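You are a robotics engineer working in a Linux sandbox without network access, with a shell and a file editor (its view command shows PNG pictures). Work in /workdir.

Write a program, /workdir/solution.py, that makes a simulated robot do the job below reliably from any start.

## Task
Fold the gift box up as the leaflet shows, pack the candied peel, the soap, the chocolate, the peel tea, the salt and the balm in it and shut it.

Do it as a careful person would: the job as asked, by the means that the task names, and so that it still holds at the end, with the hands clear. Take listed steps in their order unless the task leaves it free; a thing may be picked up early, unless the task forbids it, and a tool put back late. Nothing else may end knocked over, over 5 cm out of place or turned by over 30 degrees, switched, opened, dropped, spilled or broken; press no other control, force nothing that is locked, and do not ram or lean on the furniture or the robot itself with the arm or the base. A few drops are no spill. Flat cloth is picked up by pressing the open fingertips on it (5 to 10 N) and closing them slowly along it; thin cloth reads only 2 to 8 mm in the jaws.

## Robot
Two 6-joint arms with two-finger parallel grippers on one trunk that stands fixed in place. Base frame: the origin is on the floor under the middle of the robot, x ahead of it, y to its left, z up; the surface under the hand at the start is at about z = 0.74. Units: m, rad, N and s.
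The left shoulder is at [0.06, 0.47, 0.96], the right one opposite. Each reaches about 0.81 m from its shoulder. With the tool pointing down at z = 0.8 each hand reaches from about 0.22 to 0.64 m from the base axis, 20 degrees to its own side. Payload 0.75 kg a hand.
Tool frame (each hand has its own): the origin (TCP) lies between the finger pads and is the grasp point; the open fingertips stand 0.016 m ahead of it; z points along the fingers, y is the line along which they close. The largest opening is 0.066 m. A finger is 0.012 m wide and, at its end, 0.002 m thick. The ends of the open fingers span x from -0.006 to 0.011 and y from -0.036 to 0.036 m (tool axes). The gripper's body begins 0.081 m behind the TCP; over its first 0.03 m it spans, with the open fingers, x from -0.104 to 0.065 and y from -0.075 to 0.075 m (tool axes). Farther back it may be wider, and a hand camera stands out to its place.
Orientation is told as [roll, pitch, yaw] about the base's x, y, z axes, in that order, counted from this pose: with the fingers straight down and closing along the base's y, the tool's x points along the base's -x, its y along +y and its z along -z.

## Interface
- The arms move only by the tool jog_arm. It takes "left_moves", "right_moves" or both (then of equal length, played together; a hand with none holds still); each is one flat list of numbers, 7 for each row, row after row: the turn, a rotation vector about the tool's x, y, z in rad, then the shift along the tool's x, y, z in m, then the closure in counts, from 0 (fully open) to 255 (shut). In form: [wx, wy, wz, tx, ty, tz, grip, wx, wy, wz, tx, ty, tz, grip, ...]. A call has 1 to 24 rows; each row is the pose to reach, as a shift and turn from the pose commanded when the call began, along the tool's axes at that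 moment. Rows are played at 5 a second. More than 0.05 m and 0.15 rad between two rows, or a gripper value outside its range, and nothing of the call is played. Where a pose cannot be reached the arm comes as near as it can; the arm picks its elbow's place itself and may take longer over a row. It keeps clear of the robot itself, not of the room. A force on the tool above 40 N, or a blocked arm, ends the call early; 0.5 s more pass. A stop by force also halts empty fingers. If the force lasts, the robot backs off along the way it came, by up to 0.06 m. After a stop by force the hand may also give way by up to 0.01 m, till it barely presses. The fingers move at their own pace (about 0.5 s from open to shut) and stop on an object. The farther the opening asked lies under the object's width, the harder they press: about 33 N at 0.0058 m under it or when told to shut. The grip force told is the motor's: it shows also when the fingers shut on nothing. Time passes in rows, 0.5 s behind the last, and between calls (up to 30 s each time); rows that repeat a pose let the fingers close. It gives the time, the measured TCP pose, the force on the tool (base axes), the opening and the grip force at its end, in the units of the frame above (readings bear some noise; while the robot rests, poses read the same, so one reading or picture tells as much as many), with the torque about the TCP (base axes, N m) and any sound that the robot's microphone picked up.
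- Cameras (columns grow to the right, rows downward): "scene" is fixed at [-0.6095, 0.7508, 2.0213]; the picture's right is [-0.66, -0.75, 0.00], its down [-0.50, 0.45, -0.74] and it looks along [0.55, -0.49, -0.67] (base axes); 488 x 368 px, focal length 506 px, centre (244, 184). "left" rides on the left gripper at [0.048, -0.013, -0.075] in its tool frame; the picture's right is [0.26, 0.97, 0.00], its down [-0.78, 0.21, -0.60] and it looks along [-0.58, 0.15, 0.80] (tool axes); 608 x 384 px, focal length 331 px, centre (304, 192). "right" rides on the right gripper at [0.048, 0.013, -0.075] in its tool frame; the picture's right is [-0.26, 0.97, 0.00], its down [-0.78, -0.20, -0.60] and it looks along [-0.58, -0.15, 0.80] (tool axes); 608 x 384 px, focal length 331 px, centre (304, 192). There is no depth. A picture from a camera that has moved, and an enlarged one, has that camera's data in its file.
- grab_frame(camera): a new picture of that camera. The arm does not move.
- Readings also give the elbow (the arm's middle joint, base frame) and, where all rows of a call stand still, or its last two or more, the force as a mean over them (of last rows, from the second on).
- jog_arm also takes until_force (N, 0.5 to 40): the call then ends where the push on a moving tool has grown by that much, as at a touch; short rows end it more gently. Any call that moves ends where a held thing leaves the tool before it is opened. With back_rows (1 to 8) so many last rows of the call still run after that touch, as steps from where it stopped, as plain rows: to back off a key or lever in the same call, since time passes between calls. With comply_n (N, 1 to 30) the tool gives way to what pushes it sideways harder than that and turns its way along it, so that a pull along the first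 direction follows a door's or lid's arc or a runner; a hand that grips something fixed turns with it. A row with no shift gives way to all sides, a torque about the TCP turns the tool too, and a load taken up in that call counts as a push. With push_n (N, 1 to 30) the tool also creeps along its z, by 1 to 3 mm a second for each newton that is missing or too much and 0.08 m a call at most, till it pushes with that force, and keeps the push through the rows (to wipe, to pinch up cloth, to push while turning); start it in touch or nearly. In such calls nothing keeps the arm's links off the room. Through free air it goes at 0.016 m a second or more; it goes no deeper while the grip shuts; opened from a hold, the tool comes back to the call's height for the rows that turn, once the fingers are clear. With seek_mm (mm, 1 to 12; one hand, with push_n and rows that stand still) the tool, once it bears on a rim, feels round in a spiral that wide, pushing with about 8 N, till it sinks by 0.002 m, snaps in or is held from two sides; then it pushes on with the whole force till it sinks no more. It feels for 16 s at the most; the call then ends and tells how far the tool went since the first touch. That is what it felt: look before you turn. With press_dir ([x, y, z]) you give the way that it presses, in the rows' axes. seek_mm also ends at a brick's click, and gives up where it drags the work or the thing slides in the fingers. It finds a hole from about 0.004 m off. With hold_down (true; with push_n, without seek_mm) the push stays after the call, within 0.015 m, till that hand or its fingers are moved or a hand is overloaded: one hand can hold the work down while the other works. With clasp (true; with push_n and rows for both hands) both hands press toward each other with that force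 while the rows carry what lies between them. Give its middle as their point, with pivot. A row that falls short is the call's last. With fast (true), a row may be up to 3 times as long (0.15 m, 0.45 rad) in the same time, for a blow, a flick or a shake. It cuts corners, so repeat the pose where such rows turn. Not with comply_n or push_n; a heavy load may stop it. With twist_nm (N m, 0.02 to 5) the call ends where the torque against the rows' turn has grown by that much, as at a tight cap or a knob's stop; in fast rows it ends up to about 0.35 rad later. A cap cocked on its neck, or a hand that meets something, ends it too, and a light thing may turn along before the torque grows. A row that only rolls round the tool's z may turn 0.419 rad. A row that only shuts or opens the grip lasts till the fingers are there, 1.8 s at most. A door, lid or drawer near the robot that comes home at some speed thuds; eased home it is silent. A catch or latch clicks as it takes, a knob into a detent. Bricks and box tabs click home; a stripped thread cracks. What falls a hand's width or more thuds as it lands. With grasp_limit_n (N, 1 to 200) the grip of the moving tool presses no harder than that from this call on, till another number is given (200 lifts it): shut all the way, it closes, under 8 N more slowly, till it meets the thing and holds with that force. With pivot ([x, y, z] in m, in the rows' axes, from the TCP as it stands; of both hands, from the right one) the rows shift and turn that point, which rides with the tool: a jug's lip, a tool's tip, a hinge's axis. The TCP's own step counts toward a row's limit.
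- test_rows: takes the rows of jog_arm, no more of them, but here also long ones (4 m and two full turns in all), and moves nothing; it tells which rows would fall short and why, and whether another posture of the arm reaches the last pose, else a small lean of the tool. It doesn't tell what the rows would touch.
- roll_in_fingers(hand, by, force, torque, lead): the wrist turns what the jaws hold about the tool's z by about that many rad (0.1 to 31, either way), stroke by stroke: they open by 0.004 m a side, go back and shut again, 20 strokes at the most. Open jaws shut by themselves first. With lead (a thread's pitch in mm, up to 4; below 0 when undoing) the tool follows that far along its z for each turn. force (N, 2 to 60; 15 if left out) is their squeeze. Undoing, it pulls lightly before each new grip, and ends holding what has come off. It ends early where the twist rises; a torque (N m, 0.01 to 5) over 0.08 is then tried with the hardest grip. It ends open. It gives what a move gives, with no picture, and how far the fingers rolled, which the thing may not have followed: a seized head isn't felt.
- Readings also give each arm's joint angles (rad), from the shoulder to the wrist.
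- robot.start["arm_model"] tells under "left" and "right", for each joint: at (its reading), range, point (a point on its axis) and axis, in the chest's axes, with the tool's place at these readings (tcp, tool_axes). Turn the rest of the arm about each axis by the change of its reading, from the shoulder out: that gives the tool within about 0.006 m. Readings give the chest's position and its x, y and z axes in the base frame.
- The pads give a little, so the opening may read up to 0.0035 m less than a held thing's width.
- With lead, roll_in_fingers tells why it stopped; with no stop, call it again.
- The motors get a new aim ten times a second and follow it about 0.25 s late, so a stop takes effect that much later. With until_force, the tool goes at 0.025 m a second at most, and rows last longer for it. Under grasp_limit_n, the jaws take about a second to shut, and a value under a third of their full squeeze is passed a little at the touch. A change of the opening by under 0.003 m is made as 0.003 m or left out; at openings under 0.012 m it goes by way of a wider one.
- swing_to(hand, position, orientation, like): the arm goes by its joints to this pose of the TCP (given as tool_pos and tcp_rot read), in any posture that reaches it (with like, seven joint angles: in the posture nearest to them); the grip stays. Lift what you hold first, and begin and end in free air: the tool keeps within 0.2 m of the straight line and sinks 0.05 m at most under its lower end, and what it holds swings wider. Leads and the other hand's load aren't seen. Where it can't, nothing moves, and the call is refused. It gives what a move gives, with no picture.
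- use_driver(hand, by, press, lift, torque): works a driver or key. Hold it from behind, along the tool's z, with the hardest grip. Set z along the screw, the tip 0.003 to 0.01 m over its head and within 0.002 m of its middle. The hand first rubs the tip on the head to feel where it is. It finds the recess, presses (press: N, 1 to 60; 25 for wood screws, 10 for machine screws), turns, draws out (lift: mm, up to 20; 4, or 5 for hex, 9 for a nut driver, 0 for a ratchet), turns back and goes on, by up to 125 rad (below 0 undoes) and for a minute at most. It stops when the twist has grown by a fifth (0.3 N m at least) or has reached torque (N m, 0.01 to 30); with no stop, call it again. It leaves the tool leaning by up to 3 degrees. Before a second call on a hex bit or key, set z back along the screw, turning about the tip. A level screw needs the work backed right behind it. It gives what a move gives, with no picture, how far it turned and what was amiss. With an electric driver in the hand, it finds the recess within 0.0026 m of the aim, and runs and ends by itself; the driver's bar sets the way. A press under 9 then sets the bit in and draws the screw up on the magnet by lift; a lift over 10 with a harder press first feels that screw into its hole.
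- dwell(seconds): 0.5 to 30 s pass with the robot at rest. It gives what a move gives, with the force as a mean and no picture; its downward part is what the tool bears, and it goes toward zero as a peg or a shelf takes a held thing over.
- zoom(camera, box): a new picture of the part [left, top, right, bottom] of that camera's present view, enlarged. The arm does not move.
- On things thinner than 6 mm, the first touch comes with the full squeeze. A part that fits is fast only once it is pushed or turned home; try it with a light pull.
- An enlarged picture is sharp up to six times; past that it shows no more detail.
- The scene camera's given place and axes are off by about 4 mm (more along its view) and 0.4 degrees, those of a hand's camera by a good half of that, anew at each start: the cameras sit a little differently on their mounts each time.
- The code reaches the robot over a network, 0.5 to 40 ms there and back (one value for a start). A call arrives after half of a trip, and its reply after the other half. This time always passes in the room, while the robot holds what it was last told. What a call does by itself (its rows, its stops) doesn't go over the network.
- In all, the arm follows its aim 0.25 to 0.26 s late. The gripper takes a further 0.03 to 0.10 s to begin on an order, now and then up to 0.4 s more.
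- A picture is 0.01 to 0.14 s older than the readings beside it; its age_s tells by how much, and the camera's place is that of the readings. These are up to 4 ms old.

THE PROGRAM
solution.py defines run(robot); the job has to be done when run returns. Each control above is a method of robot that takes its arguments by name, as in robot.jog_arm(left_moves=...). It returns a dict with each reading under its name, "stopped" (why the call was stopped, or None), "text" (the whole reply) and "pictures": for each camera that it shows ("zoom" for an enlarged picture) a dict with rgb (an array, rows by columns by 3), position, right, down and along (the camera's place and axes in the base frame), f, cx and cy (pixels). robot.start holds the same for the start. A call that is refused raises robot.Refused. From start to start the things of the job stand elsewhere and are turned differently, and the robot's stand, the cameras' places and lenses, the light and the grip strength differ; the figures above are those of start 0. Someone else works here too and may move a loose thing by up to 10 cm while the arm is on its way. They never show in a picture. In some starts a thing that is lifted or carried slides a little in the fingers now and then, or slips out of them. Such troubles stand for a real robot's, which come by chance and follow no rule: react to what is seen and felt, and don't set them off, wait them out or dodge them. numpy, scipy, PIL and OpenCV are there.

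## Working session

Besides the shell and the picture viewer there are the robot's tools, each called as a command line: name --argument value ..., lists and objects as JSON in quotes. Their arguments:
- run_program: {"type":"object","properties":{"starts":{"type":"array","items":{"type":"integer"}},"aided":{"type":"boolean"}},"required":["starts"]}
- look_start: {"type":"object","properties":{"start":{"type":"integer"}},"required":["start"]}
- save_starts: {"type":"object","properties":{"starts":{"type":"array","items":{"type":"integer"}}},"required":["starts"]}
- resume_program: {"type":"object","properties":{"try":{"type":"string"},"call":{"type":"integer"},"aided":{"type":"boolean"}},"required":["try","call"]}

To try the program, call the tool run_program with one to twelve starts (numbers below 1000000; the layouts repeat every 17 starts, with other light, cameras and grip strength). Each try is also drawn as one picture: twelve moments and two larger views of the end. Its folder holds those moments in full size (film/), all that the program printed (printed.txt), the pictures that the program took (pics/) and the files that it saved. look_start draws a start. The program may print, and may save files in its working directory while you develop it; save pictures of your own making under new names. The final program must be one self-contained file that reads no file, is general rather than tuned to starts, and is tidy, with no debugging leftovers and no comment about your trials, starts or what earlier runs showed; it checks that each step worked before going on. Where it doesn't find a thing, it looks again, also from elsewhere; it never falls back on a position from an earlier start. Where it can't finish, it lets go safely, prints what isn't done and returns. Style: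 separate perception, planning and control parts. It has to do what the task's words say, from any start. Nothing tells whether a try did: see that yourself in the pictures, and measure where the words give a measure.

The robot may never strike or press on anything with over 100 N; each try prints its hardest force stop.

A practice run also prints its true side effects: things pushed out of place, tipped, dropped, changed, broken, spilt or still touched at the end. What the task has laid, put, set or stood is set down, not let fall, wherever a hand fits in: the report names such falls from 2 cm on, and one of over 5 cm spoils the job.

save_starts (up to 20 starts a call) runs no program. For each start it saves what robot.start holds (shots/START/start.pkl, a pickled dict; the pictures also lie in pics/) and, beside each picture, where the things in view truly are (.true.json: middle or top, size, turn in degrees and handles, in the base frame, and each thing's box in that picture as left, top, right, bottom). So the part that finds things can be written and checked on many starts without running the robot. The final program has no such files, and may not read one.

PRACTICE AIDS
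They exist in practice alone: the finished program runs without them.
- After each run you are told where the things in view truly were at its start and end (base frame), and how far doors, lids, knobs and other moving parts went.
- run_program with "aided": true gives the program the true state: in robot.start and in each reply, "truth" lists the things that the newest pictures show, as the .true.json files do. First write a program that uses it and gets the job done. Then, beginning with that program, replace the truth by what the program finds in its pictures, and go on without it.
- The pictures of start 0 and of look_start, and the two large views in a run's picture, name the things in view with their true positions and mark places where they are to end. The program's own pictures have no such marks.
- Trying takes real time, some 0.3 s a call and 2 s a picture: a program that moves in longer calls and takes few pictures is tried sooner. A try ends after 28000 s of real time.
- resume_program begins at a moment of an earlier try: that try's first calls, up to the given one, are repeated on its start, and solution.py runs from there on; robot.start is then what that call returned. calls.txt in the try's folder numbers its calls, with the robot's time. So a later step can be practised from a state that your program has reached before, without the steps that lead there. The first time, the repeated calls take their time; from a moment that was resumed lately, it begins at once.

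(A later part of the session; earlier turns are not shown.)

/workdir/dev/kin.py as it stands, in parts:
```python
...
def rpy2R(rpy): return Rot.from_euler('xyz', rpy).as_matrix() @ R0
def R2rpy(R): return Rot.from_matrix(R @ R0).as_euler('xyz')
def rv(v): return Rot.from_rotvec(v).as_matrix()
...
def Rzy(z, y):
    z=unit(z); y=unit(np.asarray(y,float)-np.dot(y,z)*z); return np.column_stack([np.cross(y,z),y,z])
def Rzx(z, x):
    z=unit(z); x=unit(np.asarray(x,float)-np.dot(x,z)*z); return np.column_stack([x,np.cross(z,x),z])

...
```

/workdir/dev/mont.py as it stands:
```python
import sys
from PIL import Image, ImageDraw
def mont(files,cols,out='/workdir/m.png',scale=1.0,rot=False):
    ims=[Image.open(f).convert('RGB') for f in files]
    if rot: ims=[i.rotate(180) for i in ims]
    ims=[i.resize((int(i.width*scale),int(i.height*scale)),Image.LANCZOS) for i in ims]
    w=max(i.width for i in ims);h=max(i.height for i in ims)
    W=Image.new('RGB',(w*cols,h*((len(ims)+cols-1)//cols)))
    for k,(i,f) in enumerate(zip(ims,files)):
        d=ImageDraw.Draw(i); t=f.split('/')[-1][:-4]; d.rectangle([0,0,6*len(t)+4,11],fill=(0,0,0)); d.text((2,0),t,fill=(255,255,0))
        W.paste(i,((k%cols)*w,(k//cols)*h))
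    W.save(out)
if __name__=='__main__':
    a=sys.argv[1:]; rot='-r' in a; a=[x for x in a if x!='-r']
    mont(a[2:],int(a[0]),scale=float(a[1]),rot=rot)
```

```bash
cd /workdir; grep -E "^\{|^[0-9]" runs/004_start7/printed.txt | sed 's/gift box //g' | cut -c1-260; cat > dev/ortho.py <<'EOF'
import json,glob,numpy as np,cv2
from PIL import Image
def load(f):
    d=json.load(open(f[:-4]+'.json')); d={k:(np.array(v) if isinstance(v,list) else v) for k,v in d.items()}
    d['rgb']=np.array(Image.open(f).convert('RGB')); return d
def project(c,P):
    q=P-c['position']; z=q@c['along']
    return np.stack([c['cx']+c['f']*(q@c['right'])/z,c['cy']+c['f']*(q@c['down'])/z],-1)
EOF
cd dev; python3 -c "
from ortho import *
s=0.0004
ys=np.arange(0.47,-0.17,-s); xs=np.arange(0.64,0.27,-s)
Y,X=np.meshgrid(ys,xs); P=np.stack([X,Y,np.full_like(X,0.743)],-1)
out=np.zeros(X.shape+(3,),np.uint8)
for f in ['../runs/004_start7/pics/002_scene.png']+sorted(glob.glob('../runs/004_start7/pics/*zoom.png')):
    c=load(f); uv=project(c,P).astype(np.float32)-0.5
    im=cv2.remap(c['rgb'],uv[...,0],uv[...,1],cv2.INTER_LINEAR)
    m=(uv[...,0]>2)&(uv[...,1]>2)&(uv[...,0]<485)&(uv[...,1]<365)
    out[m]=im[m]
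Image.fromarray(out).save('../m.png'); print(out.shape)
"; cd ..; ls runs/004_start7/pics | tail -6
```

```text
40 60 ['gift box', 'candied peel', 'inside', 'soap', 'chocolate', 'peel tea', 'salt', 'balm', 'lid flap', 'left lid wing', 'inner wall', 'lid', 'wall top', 'left front ear', 'front wall']
40 105 ['gift box', 'candied peel', 'inside', 'soap', 'chocolate', 'peel tea', 'salt', 'balm', 'lid flap', 'left lid wing', 'inner wall', 'lid', 'wall top', 'left front ear', 'front wall']
40 150 ['gift box', 'candied peel', 'inside', 'soap', 'chocolate', 'peel tea', 'salt', 'balm', 'lid flap', 'left lid wing', 'inner wall', 'lid', 'wall top', 'left front ear', 'front wall']
40 195 ['gift box', 'candied peel', 'inside', 'soap', 'chocolate', 'peel tea', 'salt', 'balm', 'lid flap', 'left lid wing', 'inner wall', 'lid', 'wall top', 'left front ear', 'front wall']
100 60 ['gift box', 'candied peel', 'inside', 'soap', 'chocolate', 'peel tea', 'salt', 'balm', 'lid flap', 'left lid wing', 'inner wall', 'lid', 'wall top', 'left front ear', 'front wall']
100 105 ['gift box', 'candied peel', 'inside', 'soap', 'chocolate', 'peel tea', 'salt', 'balm', 'lid flap', 'left lid wing', 'inner wall', 'lid', 'wall top', 'left front ear', 'front wall']
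100 150 ['gift box', 'candied peel', 'inside', 'soap', 'chocolate', 'peel tea', 'salt', 'balm', 'lid flap', 'left lid wing', 'inner wall', 'lid', 'wall top', 'left front ear', 'front wall']
100 195 ['gift box', 'candied peel', 'inside', 'soap', 'chocolate', 'peel tea', 'salt', 'balm', 'lid flap', 'left lid wing', 'inner wall', 'lid', 'wall top', 'left front ear', 'front wall']
160 60 ['gift box', 'candied peel', 'inside', 'soap', 'chocolate', 'peel tea', 'salt', 'balm', 'lid flap', 'left lid wing', 'inner wall', 'lid', 'wall top', 'left front ear', 'front wall']
160 105 ['gift box', 'candied peel', 'inside', 'soap', 'chocolate', 'peel tea', 'salt', 'balm', 'lid flap', 'left lid wing', 'inner wall', 'lid', 'wall top', 'left front ear', 'front wall']
160 150 ['gift box', 'candied peel', 'inside', 'soap', 'chocolate', 'peel tea', 'salt', 'balm', 'lid flap', 'left lid wing', 'inner wall', 'lid', 'wall top', 'left front ear', 'front wall']
160 195 ['gift box', 'candied peel', 'inside', 'soap', 'chocolate', 'peel tea', 'salt', 'balm', 'lid flap', 'left lid wing', 'inner wall', 'lid', 'wall top', 'left front ear', 'front wall']
220 60 ['gift box', 'candied peel', 'inside', 'soap', 'chocolate', 'peel tea', 'salt', 'balm', 'lid flap', 'left lid wing', 'inner wall', 'lid', 'wall top', 'left front ear', 'front wall']
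220 105 ['gift box', 'candied peel', 'inside', 'soap', 'chocolate', 'peel tea', 'salt', 'balm', 'lid flap', 'left lid wing', 'inner wall', 'lid', 'wall top', 'left front ear', 'front wall']
220 150 ['gift box', 'candied peel', 'inside', 'soap', 'chocolate', 'peel tea', 'salt', 'balm', 'lid flap', 'left lid wing', 'inner wall', 'lid', 'wall top', 'left front ear', 'front wall']
220 195 ['gift box', 'candied peel', 'inside', 'soap', 'chocolate', 'peel tea', 'salt', 'balm', 'lid flap', 'left lid wing', 'inner wall', 'lid', 'wall top', 'left front ear', 'front wall']
280 60 ['gift box', 'candied peel', 'inside', 'soap', 'chocolate', 'peel tea', 'salt', 'balm', 'lid flap', 'left lid wing', 'inner wall', 'lid', 'wall top', 'left front ear', 'front wall']
280 105 ['gift box', 'candied peel', 'inside', 'soap', 'chocolate', 'peel tea', 'salt', 'balm', 'lid flap', 'left lid wing', 'inner wall', 'lid', 'wall top', 'left front ear', 'front wall']
280 150 ['gift box', 'candied peel', 'inside', 'soap', 'chocolate', 'peel tea', 'salt', 'balm', 'lid flap', 'left lid wing', 'inner wall', 'lid', 'wall top', 'left front ear', 'front wall']
280 195 ['gift box', 'candied peel', 'inside', 'soap', 'chocolate', 'peel tea', 'salt', 'balm', 'lid flap', 'left lid wing', 'inner wall', 'lid', 'wall top', 'left front ear', 'front wall']
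{'name': 'gift box', 'centre': [0.458, 0.067, 0.741], 'size': [0.193, 0.163, 0.003], 'yaw': 0.0, 'tilt': 0, 'foot_top_z': [0.74, 0.743]}
{'name': 'candied peel', 'centre': [0.298, -0.204, 0.749], 'size': [0.052, 0.042, 0.018], 'yaw': -103.0, 'tilt': 0, 'foot_top_z': [0.74, 0.758]}
{'name': 'inside', 'top': [0.458, 0.069, 0.743], 'size': [0.166, 0.126], 'yaw': 0.0}
{'name': 'soap', 'centre': [0.438, -0.287, 0.749], 'size': [0.052, 0.04, 0.018], 'yaw': -113.0, 'tilt': 0, 'foot_top_z': [0.74, 0.758]}
{'name': 'chocolate', 'centre': [0.573, -0.278, 0.748], 'size': [0.052, 0.042, 0.017], 'yaw': -107.0, 'tilt': 0, 'foot_top_z': [0.74, 0.757]}
{'name': 'peel tea', 'centre': [0.328, -0.335, 0.749], 'size': [0.046, 0.046, 0.018], 'yaw': -109.0, 'tilt': 0, 'foot_top_z': [0.74, 0.758]}
{'name': 'salt', 'centre': [0.45, -0.369, 0.749], 'size': [0.046, 0.046, 0.018], 'yaw': -99.0, 'tilt': 0, 'foot_top_z': [0.74, 0.758]}
{'name': 'balm', 'centre': [0.543, -0.412, 0.748], 'size': [0.044, 0.044, 0.017], 'yaw': -53.0, 'tilt': 0, 'foot_top_z': [0.74, 0.757]}
{'name': 'lid flap', 'centre': [0.459, 0.38, 0.741], 'handles': [[0.459, 0.396, 0.741]], 'moves': 'turns', 'axis': [1.0, 0.0, 0.0], 'pivot': [0.459, 0.357, 0.741], 'now': 0.0, 'shut_open': [90.0, 0.0]}
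{'name': 'left lid wing', 'centre': [0.345, 0.284, 0.741], 'handles': [[0.328, 0.297, 0.741]], 'moves': 'turns', 'axis': [0.0, 1.0, 0.0], 'pivot': [0.367, 0.281, 0.741], 'now': 0.0, 'shut_open': [90.0, 0.0]}
{'name': 'inner wall', 'centre': [0.457, -0.103, 0.741], 'handles': [[0.457, -0.123, 0.741]], 'moves': 'turns', 'axis': [-1.0, 0.0, 0.0], 'pivot': [0.457, -0.076, 0.741], 'now': -0.0, 'shut_open': [90.0, 0.0]}
{'name': 'lid', 'centre': [0.459, 0.28, 0.741], 'moves': 'turns', 'axis': [1.0, 0.0, 0.0], 'pivot': [0.458, 0.204, 0.741], 'now': 0.0, 'shut_open': [90.0, 0.0]}
{'name': 'wall top', 'centre': [0.457, -0.073, 0.741], 'moves': 'turns', 'axis': [-1.0, 0.0, 0.0], 'pivot': [0.457, -0.07, 0.741], 'now': -0.0, 'shut_open': [90.0, 0.0]}
{'name': 'left front ear', 'centre': [0.333, -0.04, 0.741], 'handles': [[0.344, -0.063, 0.741]], 'moves': 'turns', 'axis': [-1.0, 0.0, 0.0], 'pivot': [0.333, -0.011, 0.741], 'now': -0.0, 'shut_open': [90.0, 0.0]}
{'name': 'front wall', 'centre': [0.457, -0.042, 0.741], 'moves': 'turns', 'axis': [-1.0, 0.0, 0.0], 'pivot': [0.458, -0.015, 0.741], 'now': -0.0, 'shut_open': [90.0, 0.0]}
(925, 1600, 3)
022_zoom.json
022_zoom.png
024_right.json
024_right.png
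026_right.json
026_right.png
```

View /workdir/m.png

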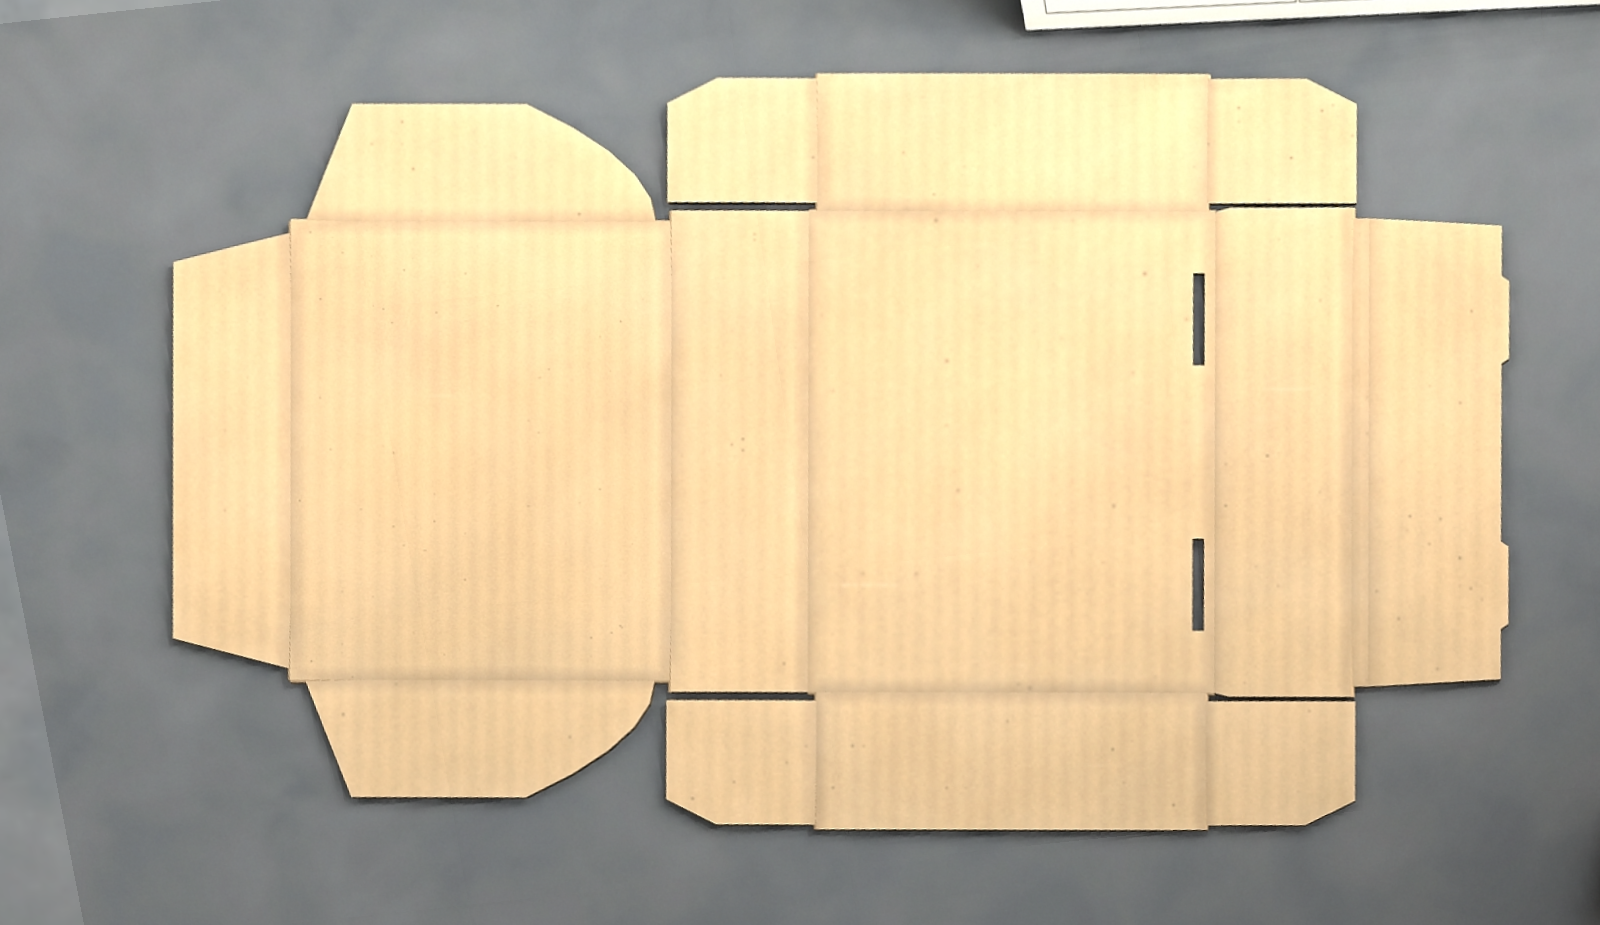

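```bash
cd /workdir
cat > solution.py <<'EOF'
import numpy as np, sys, json
sys.path.insert(0,'/workdir/dev')
from kin import *
def run(robot):
    R=Rzy([0,-1,0],[0,0,1])
    r=robot.swing_to(hand='right',position=[0.45,-0.14,1.0],orientation=list(R2rpy(Rzx([0.2,0.6,-0.75],[0,0,-1]))))
    r=robot.grab_frame(camera='right')
    r=robot.jog_arm(right_moves=[0,0,0,0,0,0,255]*2)
    r=robot.grab_frame(camera='right')
    for n,R in enumerate([Rzy([0,-1,0],[0,0,1]),Rzy([0,-1,0],[1,0,0]),Rzy([0,-1,0],[-1,0,0]),Rzy([0,-1,0],[0,0,-1])]):
        try:
            r=robot.swing_to(hand='left',position=[0.45,0.05,1.0],orientation=list(R2rpy(R)))
        except robot.Refused as e:
            print(n,e); continue
        p=np.array(r['left_tool_pos']); c=robot.start['pictures']['scene']
        q=p+[0,0.06,0]-c['position']; u=c['cx']+c['f']*q@c['right']/(q@c['along']); v=c['cy']+c['f']*q@c['down']/(q@c['along'])
        robot.zoom(camera='scene',box=[int(u-60),int(v-45),int(u+60),int(v+45)])
        r=robot.grab_frame(camera='right')
        print(n,r.get('left_tool_pos'),r.get('left_tcp_rot'))
EOF
```

```text
(no output)
```

run_program --starts '[7]'

```text
start 7: the program ran to its end; ended at 15 s after 16 calls; force stops 0; side effects: none; picture: runs/005_start7/film.png
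truly, at the start (base frame, m): gift box middle [0.458, 0.067, 0.741], turned 0.0 degrees; candied peel middle [0.298, -0.204, 0.749], turned -103.0 degrees; gift box inside top [0.458, 0.069, 0.743], turned 0.0 degrees; soap middle [0.438, -0.287, 0.749], turned -113.0 degrees; chocolate middle [0.573, -0.278, 0.748], turned -107.0 degrees; peel tea middle [0.328, -0.335, 0.749], turned -109.0 degrees; salt middle [0.45, -0.369, 0.749], turned -99.0 degrees; balm middle [0.543, -0.412, 0.748], turned -53.0 degrees; gift box left side middle [0.334, 0.068, 0.741], turned to 0.0 degrees (shut 90.0, open 0.0); gift box left front ear middle [0.333, -0.04, 0.741], turned to -0.0 degrees (shut 90.0, open 0.0); gift box front wall middle [0.457, -0.042, 0.741], turned to -0.0 degrees (shut 90.0, open 0.0); gift box wall top middle [0.457, -0.073, 0.741], turned to -0.0 degrees (shut 90.0, open 0.0); gift box left back ear middle [0.334, 0.175, 0.741], turned to 0.0 degrees (shut 90.0, open 0.0); gift box inner wall middle [0.457, -0.103, 0.741], turned to -0.0 degrees (shut 90.0, open 0.0); gift box back wall middle [0.458, 0.176, 0.741], turned to -0.0 degrees (shut 90.0, open 0.0); gift box right side middle [0.582, 0.067, 0.741], turned to 0.0 degrees (shut 90.0, open 0.0)
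truly, at the end (base frame, m): gift box middle [0.458, 0.067, 0.741], turned 0.0 degrees; candied peel middle [0.298, -0.204, 0.749], turned -103.0 degrees; gift box inside top [0.458, 0.069, 0.743], turned 0.0 degrees; soap middle [0.438, -0.287, 0.749], turned -113.0 degrees; peel tea middle [0.328, -0.335, 0.749], turned -109.0 degrees; salt middle [0.45, -0.369, 0.749], turned -99.0 degrees; gift box inner wall middle [0.457, -0.103, 0.741], turned to -0.0 degrees (shut 90.0, open 0.0); gift box wall top middle [0.457, -0.073, 0.741], turned to -0.0 degrees (shut 90.0, open 0.0); gift box front wall middle [0.457, -0.042, 0.741], turned to -0.0 degrees (shut 90.0, open 0.0); gift box back wall middle [0.458, 0.176, 0.741], turned to -0.0 degrees (shut 90.0, open 0.0); gift box right side middle [0.582, 0.067, 0.741], turned to 0.0 degrees (shut 90.0, open 0.0); gift box left side middle [0.334, 0.068, 0.741], turned to 0.0 degrees (shut 90.0, open 0.0); gift box left front ear middle [0.333, -0.04, 0.741], turned to -0.0 degrees (shut 90.0, open 0.0); gift box right front ear middle [0.581, -0.041, 0.741], turned to -0.0 degrees (shut 90.0, open 0.0); gift box right back ear middle [0.582, 0.174, 0.741], turned to 0.0 degrees (shut 90.0, open 0.0); gift box left back ear middle [0.334, 0.175, 0.741], turned to 0.0 degrees (shut 90.0, open 0.0)
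truly, parts that move: gift box left side turns from 90 (shut) to 0 (open) degrees: 0 at the start, 0 to 0 on the way, 0 at the end; gift box left front ear turns from 90 (shut) to 0 (open) degrees: -0 at the start, -0 to -0 on the way, -0 at the end; gift box front wall turns from 90 (shut) to 0 (open) degrees: -0 at the start, -0 to -0 on the way, -0 at the end; gift box wall top turns from 90 (shut) to 0 (open) degrees: -0 at the start, -0 to -0 on the way, -0 at the end; gift box left back ear turns from 90 (shut) to 0 (open) degrees: 0 at the start, 0 to 0 on the way, 0 at the end; gift box inner wall turns from 90 (shut) to 0 (open) degrees: -0 at the start, -0 to -0 on the way, -0 at the end; gift box back wall turns from 90 (shut) to 0 (open) degrees: -0 at the start, -0 to -0 on the way, -0 at the end; gift box right side turns from 90 (shut) to 0 (open) degrees: 0 at the start, 0 to 0 on the way, 0 at the end
0 None None
1 None None
2 None None
3 None None
```

```bash
cd /workdir; python3 dev/mont.py 3 1 runs/005_start7/pics/00[1-9]*.png runs/005_start7/pics/01*zoom.png runs/005_start7/pics/010*.png runs/004_start7/pics/02[46]*.png
```

```text
(no output)
```

View /workdir/m.png

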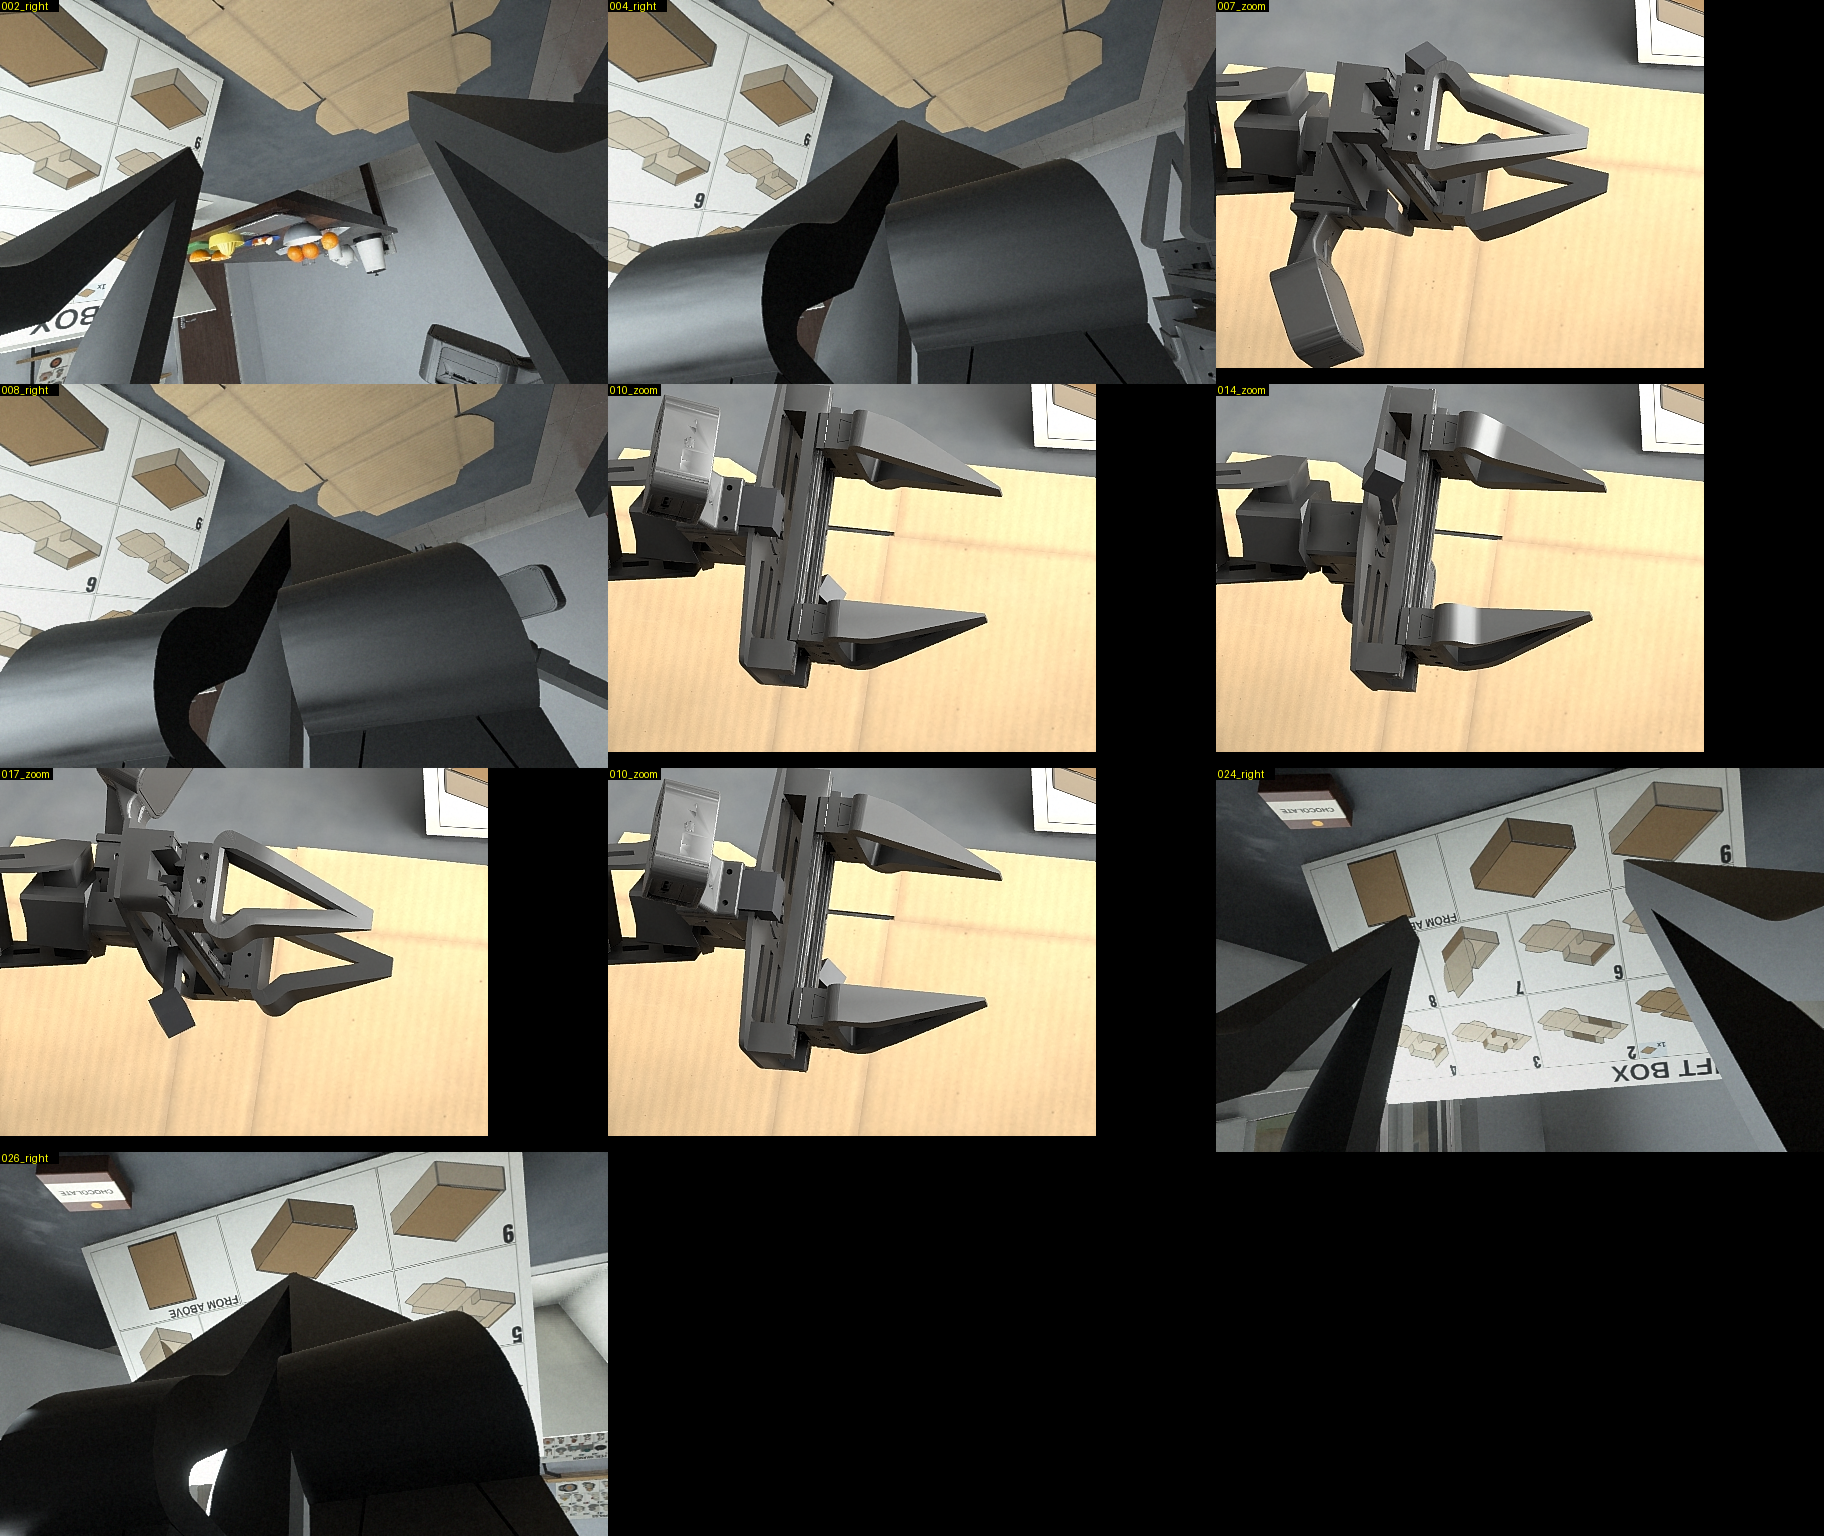

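```bash
cd /workdir
cat > dev/box.py <<'EOF'
import numpy as np, cv2
from kin import *
CARD=0.0026
TABLE=0.74
def mir(poly): return [(-x,y) for x,y in poly[::-1]]
def flip(poly): return [(x,-y) for x,y in poly[::-1]]
def sym(half): return half+mir(half)
_side=[(0.0965,-0.0786),(0.1512,-0.0786),(0.1512,0.0786),(0.0965,0.0786)]
_ear=[(0.0994,0.0786),(0.1494,0.0786),(0.1494,0.118),(0.1394,0.1378),(0.0994,0.1378)]
_wing=[(0.0918,0.1428),(0.101,0.1444),(0.1102,0.1504),(0.1206,0.1612),(0.1302,0.1756),(0.1388,0.1944),(0.1388,0.264),(0.0918,0.2822)]
# name: parent, hinge point, hinge axis, outline (counter-clockwise)
PANELS={
 'base':(None,None,None,sym([(0.0965,-0.0815),(0.0965,0.0815)])),
 'right side':('base',(0.0965,0),(0,-1),_side),
 'left side':('base',(-0.0965,0),(0,1),mir(_side)),
 'right back ear':('right side',(0,0.0786),(1,0),_ear),
 'left back ear':('left side',(0,0.0786),(1,0),mir(_ear)),
 'right front ear':('right side',(0,-0.0786),(-1,0),flip(_ear)),
 'left front ear':('left side',(0,-0.0786),(-1,0),flip(mir(_ear))),
 'front wall':('base',(0,-0.0815),(-1,0),sym([(0.0978,-0.1376),(0.0978,-0.0815)])),
 'wall top':('front wall',(0,-0.1376),(-1,0),sym([(0.094,-0.1432),(0.094,-0.1376)])),
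 'inner wall':('wall top',(0,-0.1432),(-1,0),sym([(0.0358,-0.1956),(0.0375,-0.1988),(0.068,-0.1988),(0.0698,-0.1956),(0.0907,-0.1956),(0.0936,-0.1432)])),
 'back wall':('base',(0,0.0815),(1,0),sym([(0.0963,0.0815),(0.0963,0.1368)])),
 'lid':('back wall',(0,0.1368),(1,0),sym([(0.0922,0.1368),(0.0922,0.289)])),
 'right lid wing':('lid',(0.0918,0),(0,-1),_wing),
 'left lid wing':('lid',(-0.0918,0),(0,1),mir(_wing)),
 'lid flap':('lid',(0,0.289),(1,0),sym([(0.087,0.289),(0.0752,0.3352)])),
}
NAMES=list(PANELS)
def T4(R,p):
    T=np.eye(4); T[:3,:3]=R; T[:3,3]=p; return T
def app(T,P): return np.asarray(P)@T[:3,:3].T+T[:3,3]
def box_T(x,y,yaw): return T4(rv([0,0,yaw]),[x,y,TABLE+CARD/2])
def frames(ang):
    F={'base':np.eye(4)}
    for n in NAMES[1:]:
        par,h,a,_=PANELS[n]; h=np.array([*h,0.]); R=rv(np.array([*a,0.])*ang.get(n,0.))
        F[n]=F[par]@T4(R,h-R@h)
    return F
def outline(n): return np.array([(x,y,0.) for x,y in PANELS[n][3]])
def cam_T(c): 
    R=np.column_stack([c['right'],c['down'],c['along']]); u,_,v=np.linalg.svd(R)
    return T4(u@v,c['position'])
def pix(c,Q):
    z=np.maximum(Q[...,2],1e-3)
    return np.stack([c['cx']-0.5+c['f']*Q[...,0]/z,c['cy']-0.5+c['f']*Q[...,1]/z],-1)
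def clip_near(Q,near=0.02):
    out=[]
    for a,b in zip(Q,np.roll(Q,-1,0)):
        if a[2]>=near: out.append(a)
        if (a[2]>=near)!=(b[2]>=near): out.append(a+(b-a)*(near-a[2])/(b[2]-a[2]))
    return np.array(out)
def draw(c,M,ang,img=None,col=(255,0,0),scale=1):
    img=c['rgb'].copy() if img is None else img
    F=frames(ang)
    for n in NAMES:
        Q=clip_near(app(M@F[n],outline(n)))
        if len(Q)>2: cv2.polylines(img,[np.round(((pix(c,Q)+0.5)*scale-0.5)*16).astype(np.int32)],True,col,1,cv2.LINE_AA,4)
    return img
def truth_pose(things):
    d={t['name']:t for t in things}; b=d['gift box']; A=[];B=[]
    for n,t in d.items():
        n=n[9:]
        if n in PANELS and 'pivot' in t and n!='base':
            P=outline(n); h=PANELS[n][1]
            A.append([(P[:,0].min()+P[:,0].max())/2 if 'ear' in n else h[0], h[1] if 'wing' not in n else 0.2128]); B.append(t['pivot'][:2])
    A.append([0,0]);B.append(b['centre'][:2]);A=np.array(A);B=np.array(B)
    a=A-A.mean(0);bb=B-B.mean(0)
    yaw=np.arctan2((a[:,0]*bb[:,1]-a[:,1]*bb[:,0]).sum(),(a*bb).sum())
    p=B.mean(0)-rv([0,0,yaw])[:2,:2]@A.mean(0)
    return p[0],p[1],yaw
EOF
cd dev; python3 -c "
from box import *
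import pickle,json
from PIL import Image
W=Image.new('RGB',(608*3,384*2))
for i in range(6):
    s=pickle.load(open(f'../shots/{i}/start.pkl','rb')); c=s['pictures']['left']
    tp=truth_pose(json.load(open(f'../shots/{i}/pics/000_left.true.json'))['things'])
    M=np.linalg.inv(cam_T(c))@box_T(*tp)
    W.paste(Image.fromarray(draw(c,M,{})),((i%3)*608,(i//3)*384))
W.save('../m.png')
"
```

```text
(no output)
```

View /workdir/m.png

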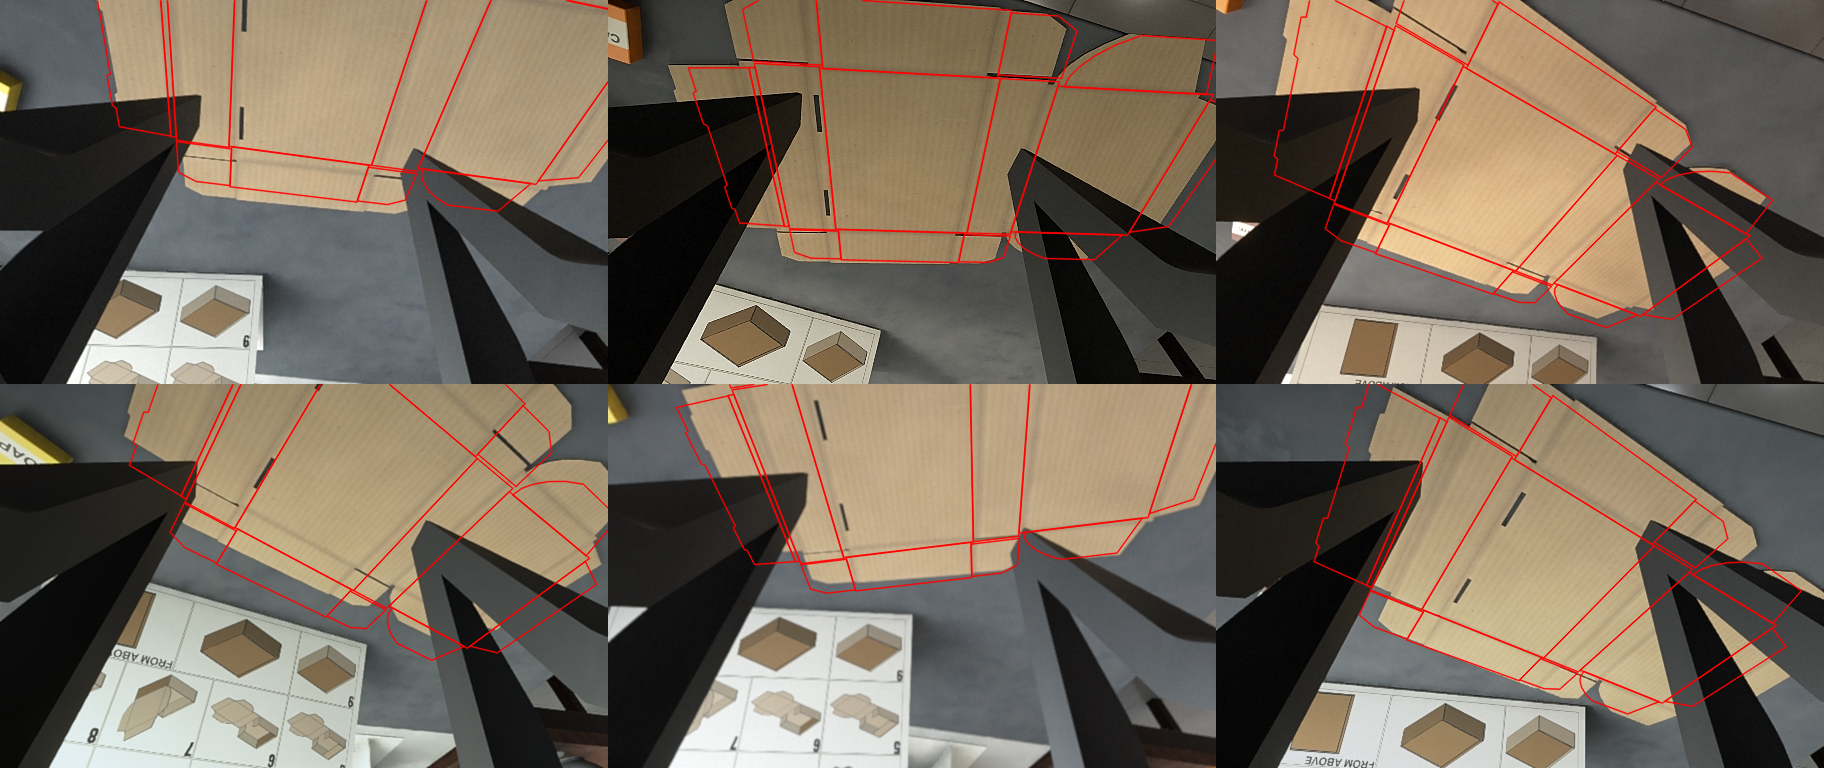

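```bash
cd /workdir; cat > dev/fit.py <<'EOF'
import numpy as np, cv2
from box import *
def mount(hand):
    s=1 if hand=='left' else -1
    R=np.column_stack([[0.2588*s,0.9659,0],[-0.775,0.2077*s,-0.597],[-0.5766,0.1545*s,0.8023]])
    u,_,v=np.linalg.svd(R); return T4(u@v,[0.048,-0.013*s,-0.075])
FINGER=np.array([(-0.006,0,0.016),(0.006,0,0.016),(0.011,0,0.004),(-0.006,0.0025,0.016),(0.006,0.0025,0.016),
   (0.033,0,-0.050),(0.033,0.019,-0.052),(-0.026,0,-0.058),(-0.026,0.021,-0.058),(0.036,0,-0.060),(0.036,0.021,-0.060),(0.022,0,-0.081),(0.022,0.021,-0.081),(-0.022,0,-0.081),(-0.022,0.021,-0.081)])
def finger_pts(width): return [(FINGER+[0,width/2,0])*[1,s,1] for s in (1,-1)]
def hull_px(c,Q,near=0.006):
    A=Q[Q[:,2]>=near]; B=Q[Q[:,2]<near]
    if len(A)==0: return None
    if len(B):
        t=(near-A[:,None,2])/(B[None,:,2]-A[:,None,2])
        A=np.vstack([A,(A[:,None]+t[...,None]*(B[None]-A[:,None])).reshape(-1,3)])
    return cv2.convexHull(np.clip(pix(c,A),-2e4,2e4).astype(np.int32))
def finger_mask(c,hand,width,grow=9):
    m=np.zeros(c['rgb'].shape[:2],np.uint8); Ti=np.linalg.inv(mount(hand))
    for P in finger_pts(width):
        h=hull_px(c,app(Ti,P)); cv2.fillConvexPoly(m,h,1)
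    return cv2.dilate(m,np.ones((2*grow+1,2*grow+1),np.uint8))>0
def warmth(rgb):
    f=cv2.GaussianBlur(rgb.astype(np.float32),(0,0),0.7)
    return f[...,0]-f[...,2], np.log(f[...,0]+12)-np.log(f[...,2]+12)
def sample(img,uv):
    s=uv.shape[:-1]; uv=uv.reshape(-1,1,2).astype(np.float32) if uv.ndim==2 else uv.astype(np.float32)
    return cv2.remap(img,uv[...,0],uv[...,1],cv2.INTER_LINEAR,borderMode=cv2.BORDER_CONSTANT,borderValue=0).reshape(s+img.shape[2:])
def _rim(step=0.005):
    out=[]
    for i,n in enumerate(NAMES):
        P=outline(n)
        for a,b in zip(P,np.roll(P,-1,0)):
            L=np.linalg.norm(b-a); k=int(L/step)
            for t in (np.arange(k)+0.5)/max(k,1): out.append([i,*(a+t*(b-a)),*((b-a)/L)])
    o=np.array(out); return o[:,0].astype(int),o[:,1:4],o[:,4:7]
RIM=_rim()
def silhouette(c,M,ang):
    F=frames(ang); A=np.array([M@F[n] for n in NAMES]); idx,P,D=RIM
    m=np.zeros(c['rgb'].shape[:2],np.uint8)
    for i,n in enumerate(NAMES):
        Q=clip_near(app(A[i],outline(n)))
        if len(Q)>2: cv2.fillPoly(m,[np.round(np.clip(pix(c,Q),-3e3,3e3)*16).astype(np.int32)],1,8,4)
    R=A[idx,:3,:3]; Q=np.einsum('nij,nj->ni',R,P)+A[idx,:3,3]; E=np.einsum('nij,nj->ni',R,D); N=R[:,:,2]
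    uv=pix(c,Q); t=pix(c,Q+1e-3*E)-uv; t/=np.linalg.norm(t,axis=1,keepdims=True)+1e-9
    n=np.stack([t[:,1],-t[:,0]],1); m=m.astype(np.float32)
    d=sample(m,uv-3*n)-sample(m,uv+3*n); n*=np.sign(d)[:,None]
    h,w=m.shape
    ok=(abs(d)>0.8)&(Q[:,2]>0.03)&(uv[:,0]>5)&(uv[:,1]>5)&(uv[:,0]<w-6)&(uv[:,1]<h-6)&(sample(m,uv+6*n)<0.2)
    sg=np.sign(((pix(c,Q+1e-3*N)-uv)*n).sum(1)); Q=Q+N*sg[:,None]*CARD/2
    return idx[ok],Q[ok],n[ok],m
def edge_search(W,blocked,uv,n,r):
    k=3; s=np.arange(-r-k,r+k+1.0); pts=uv[:,None]+s[None,:,None]*n[:,None]
    a=sample(W[0],pts); l=sample(W[1],pts); h,w=blocked.shape
    bad=(sample(blocked,pts)>0)|(pts[...,0]<0)|(pts[...,1]<0)|(pts[...,0]>w-1)|(pts[...,1]>h-1)
    L=len(s); sl=lambda o:slice(k+o,L-k+o)
    g=(a[:,sl(-1)]-a[:,sl(1)])+0.5*(a[:,sl(-2)]-a[:,sl(2)])
    ok=(l[:,sl(-3)]>0.22)&(l[:,sl(-3)]-l[:,sl(3)]>0.15)&~bad[:,sl(-3)]&~bad[:,sl(3)]
    sc=np.where(ok,g,0)*np.exp(-0.5*(s[sl(0)]/(r*0.9))**2)
    j=np.clip(sc.argmax(1),1,sc.shape[1]-2); i=np.arange(len(j))
    g0,g1,g2=g[i,j-1],g[i,j],g[i,j+1]
    off=s[sl(0)][j]+np.clip(0.5*(g0-g2)/np.minimum(g0-2*g1+g2,-1e-3),-1,1)
    return off,(sc[i,j]>10)&~bad[:,L//2]
def fit_view(c,M,ang,blocked,radii=(30,30,20,14,10,6,4,3,3),show=None):
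    W=warmth(c['rgb']); blocked=blocked.astype(np.float32); M=M.copy()
    for r in radii:
        idx,Q,n,_=silhouette(c,M,ang); uv=pix(c,Q)
        if len(Q)<10: return M,0,9
        off,ok=edge_search(W,blocked,uv,n,r); Q,n,off=Q[ok],n[ok],off[ok]
        if len(Q)<10: return M,0,9
        g=np.column_stack([n,-(n*Q[:,:2]).sum(1)/Q[:,2]])*c['f']/Q[:,2:]
        J=np.hstack([np.cross(Q,g),g]); P=np.diag([1/0.05**2]*3+[1/0.005**2]*3)*(r/6)**2; x=np.zeros(6)
        for it in range(6):
            e=off-J@x; w=1/(1+(e/(r*0.25 if it else r))**2)
            x=np.linalg.solve((J*w[:,None]).T@J+P,(J*w[:,None]).T@off)
        M=T4(rv(x[:3]),x[3:])@M
    e=off-J@x
    return M,int((abs(e)<1).sum()),float(np.sqrt((w*e*e).sum()/w.sum()))
EOF
cd dev; python3 -c "
from fit import *
import pickle,json,time
from PIL import Image
np.set_printoptions(precision=1,suppress=True)
W=Image.new('RGB',(608*3,384*2))
for i in range(17):
    s=pickle.load(open(f'../shots/{i}/start.pkl','rb')); c=s['pictures']['left']
    tp=truth_pose(json.load(open(f'../shots/{i}/pics/000_left.true.json'))['things'])
    M=np.linalg.inv(cam_T(c))@box_T(*tp)
    fm=finger_mask(c,'left',0.066); t=time.time()
    M2,n,e=fit_view(c,M,{},fm)
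    Tt=T4(rpy2R(s['left_tcp_rot']),s['left_tool_pos']); mo=np.linalg.inv(Tt)@cam_T(c)
    Tr=box_T(*tp)@np.linalg.inv(M2)@np.linalg.inv(mo)
    print(i,n,round(e,2),(Tr[:3,3]-Tt[:3,3])*1000,np.degrees(vr(Tr[:3,:3]@Tt[:3,:3].T)),round(time.time()-t,2))
    im=draw(c,M2,{}); im[fm]=im[fm]//2+np.array([0,0,60],np.uint8)
    if i<6: W.paste(Image.fromarray(im),((i%3)*608,(i//3)*384))
W.save('../m.png'); np.set_printoptions(precision=4); print(mo)
"
```

```text
0 71 0.11 [-2.5 -1.1 -2.3] [-0.7  1.7 -1.9] 0.03
1 149 0.23 [ 2.1  5.3 -3.6] [1.3 0.5 0.5] 0.02
2 134 0.15 [ 2.9 -2.8 -3.7] [ 1.1 -1.9  1.9] 0.02
3 114 0.22 [ 4.3 -7.2 -7.5] [ 1.7 -5.3  0.8] 0.02
4 93 0.14 [-1.  -6.6 -1.7] [-0.3 -2.1  2. ] 0.02
5 154 0.16 [ 2.6 -8.7 -5.4] [-2.4  0.2 -1. ] 0.02
6 185 0.17 [-5.8 -3.7  0.5] [-1.5  0.2  2.3] 0.03
7 120 0.2 [-0.2  2.8  0.9] [-0.7  2.5 -3.4] 0.02
8 93 0.11 [-1.2 -0.1 -0.8] [-0.9  0.4  2.6] 0.02
9 160 0.16 [-1.8  0.8 -4.1] [-3.1  3.  -0.8] 0.02
10 149 0.22 [-1.3 -6.1 -5.1] [-0.9 -2.6 -0.3] 0.02
11 152 0.19 [ 1.   0.6 -9.7] [-1.4  1.9  1.5] 0.02
12 107 0.11 [ 1.7  0.9 -0.2] [ 0.7  0.3 -2.1] 0.02
13 154 0.15 [-0.7 -3.1 -1.3] [ 0.4 -1.5  3.1] 0.02
14 195 0.15 [-3.2 -9.7 -6.3] [-1.2 -3.5  1.3] 0.02
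15 142 0.18 [-1.6  5.4  0. ] [-1.4  1.8  2.4] 0.02
16 158 0.21 [ -3.4 -12.3  -5.8] [ 0.6 -5.4 -3.3] 0.02
[[ 0.2548 -0.7761 -0.5768  0.0479]
 [ 0.967   0.2047  0.1517 -0.0122]
 [ 0.0004 -0.5964  0.8027 -0.0748]
 [ 0.      0.      0.      1.    ]]
```

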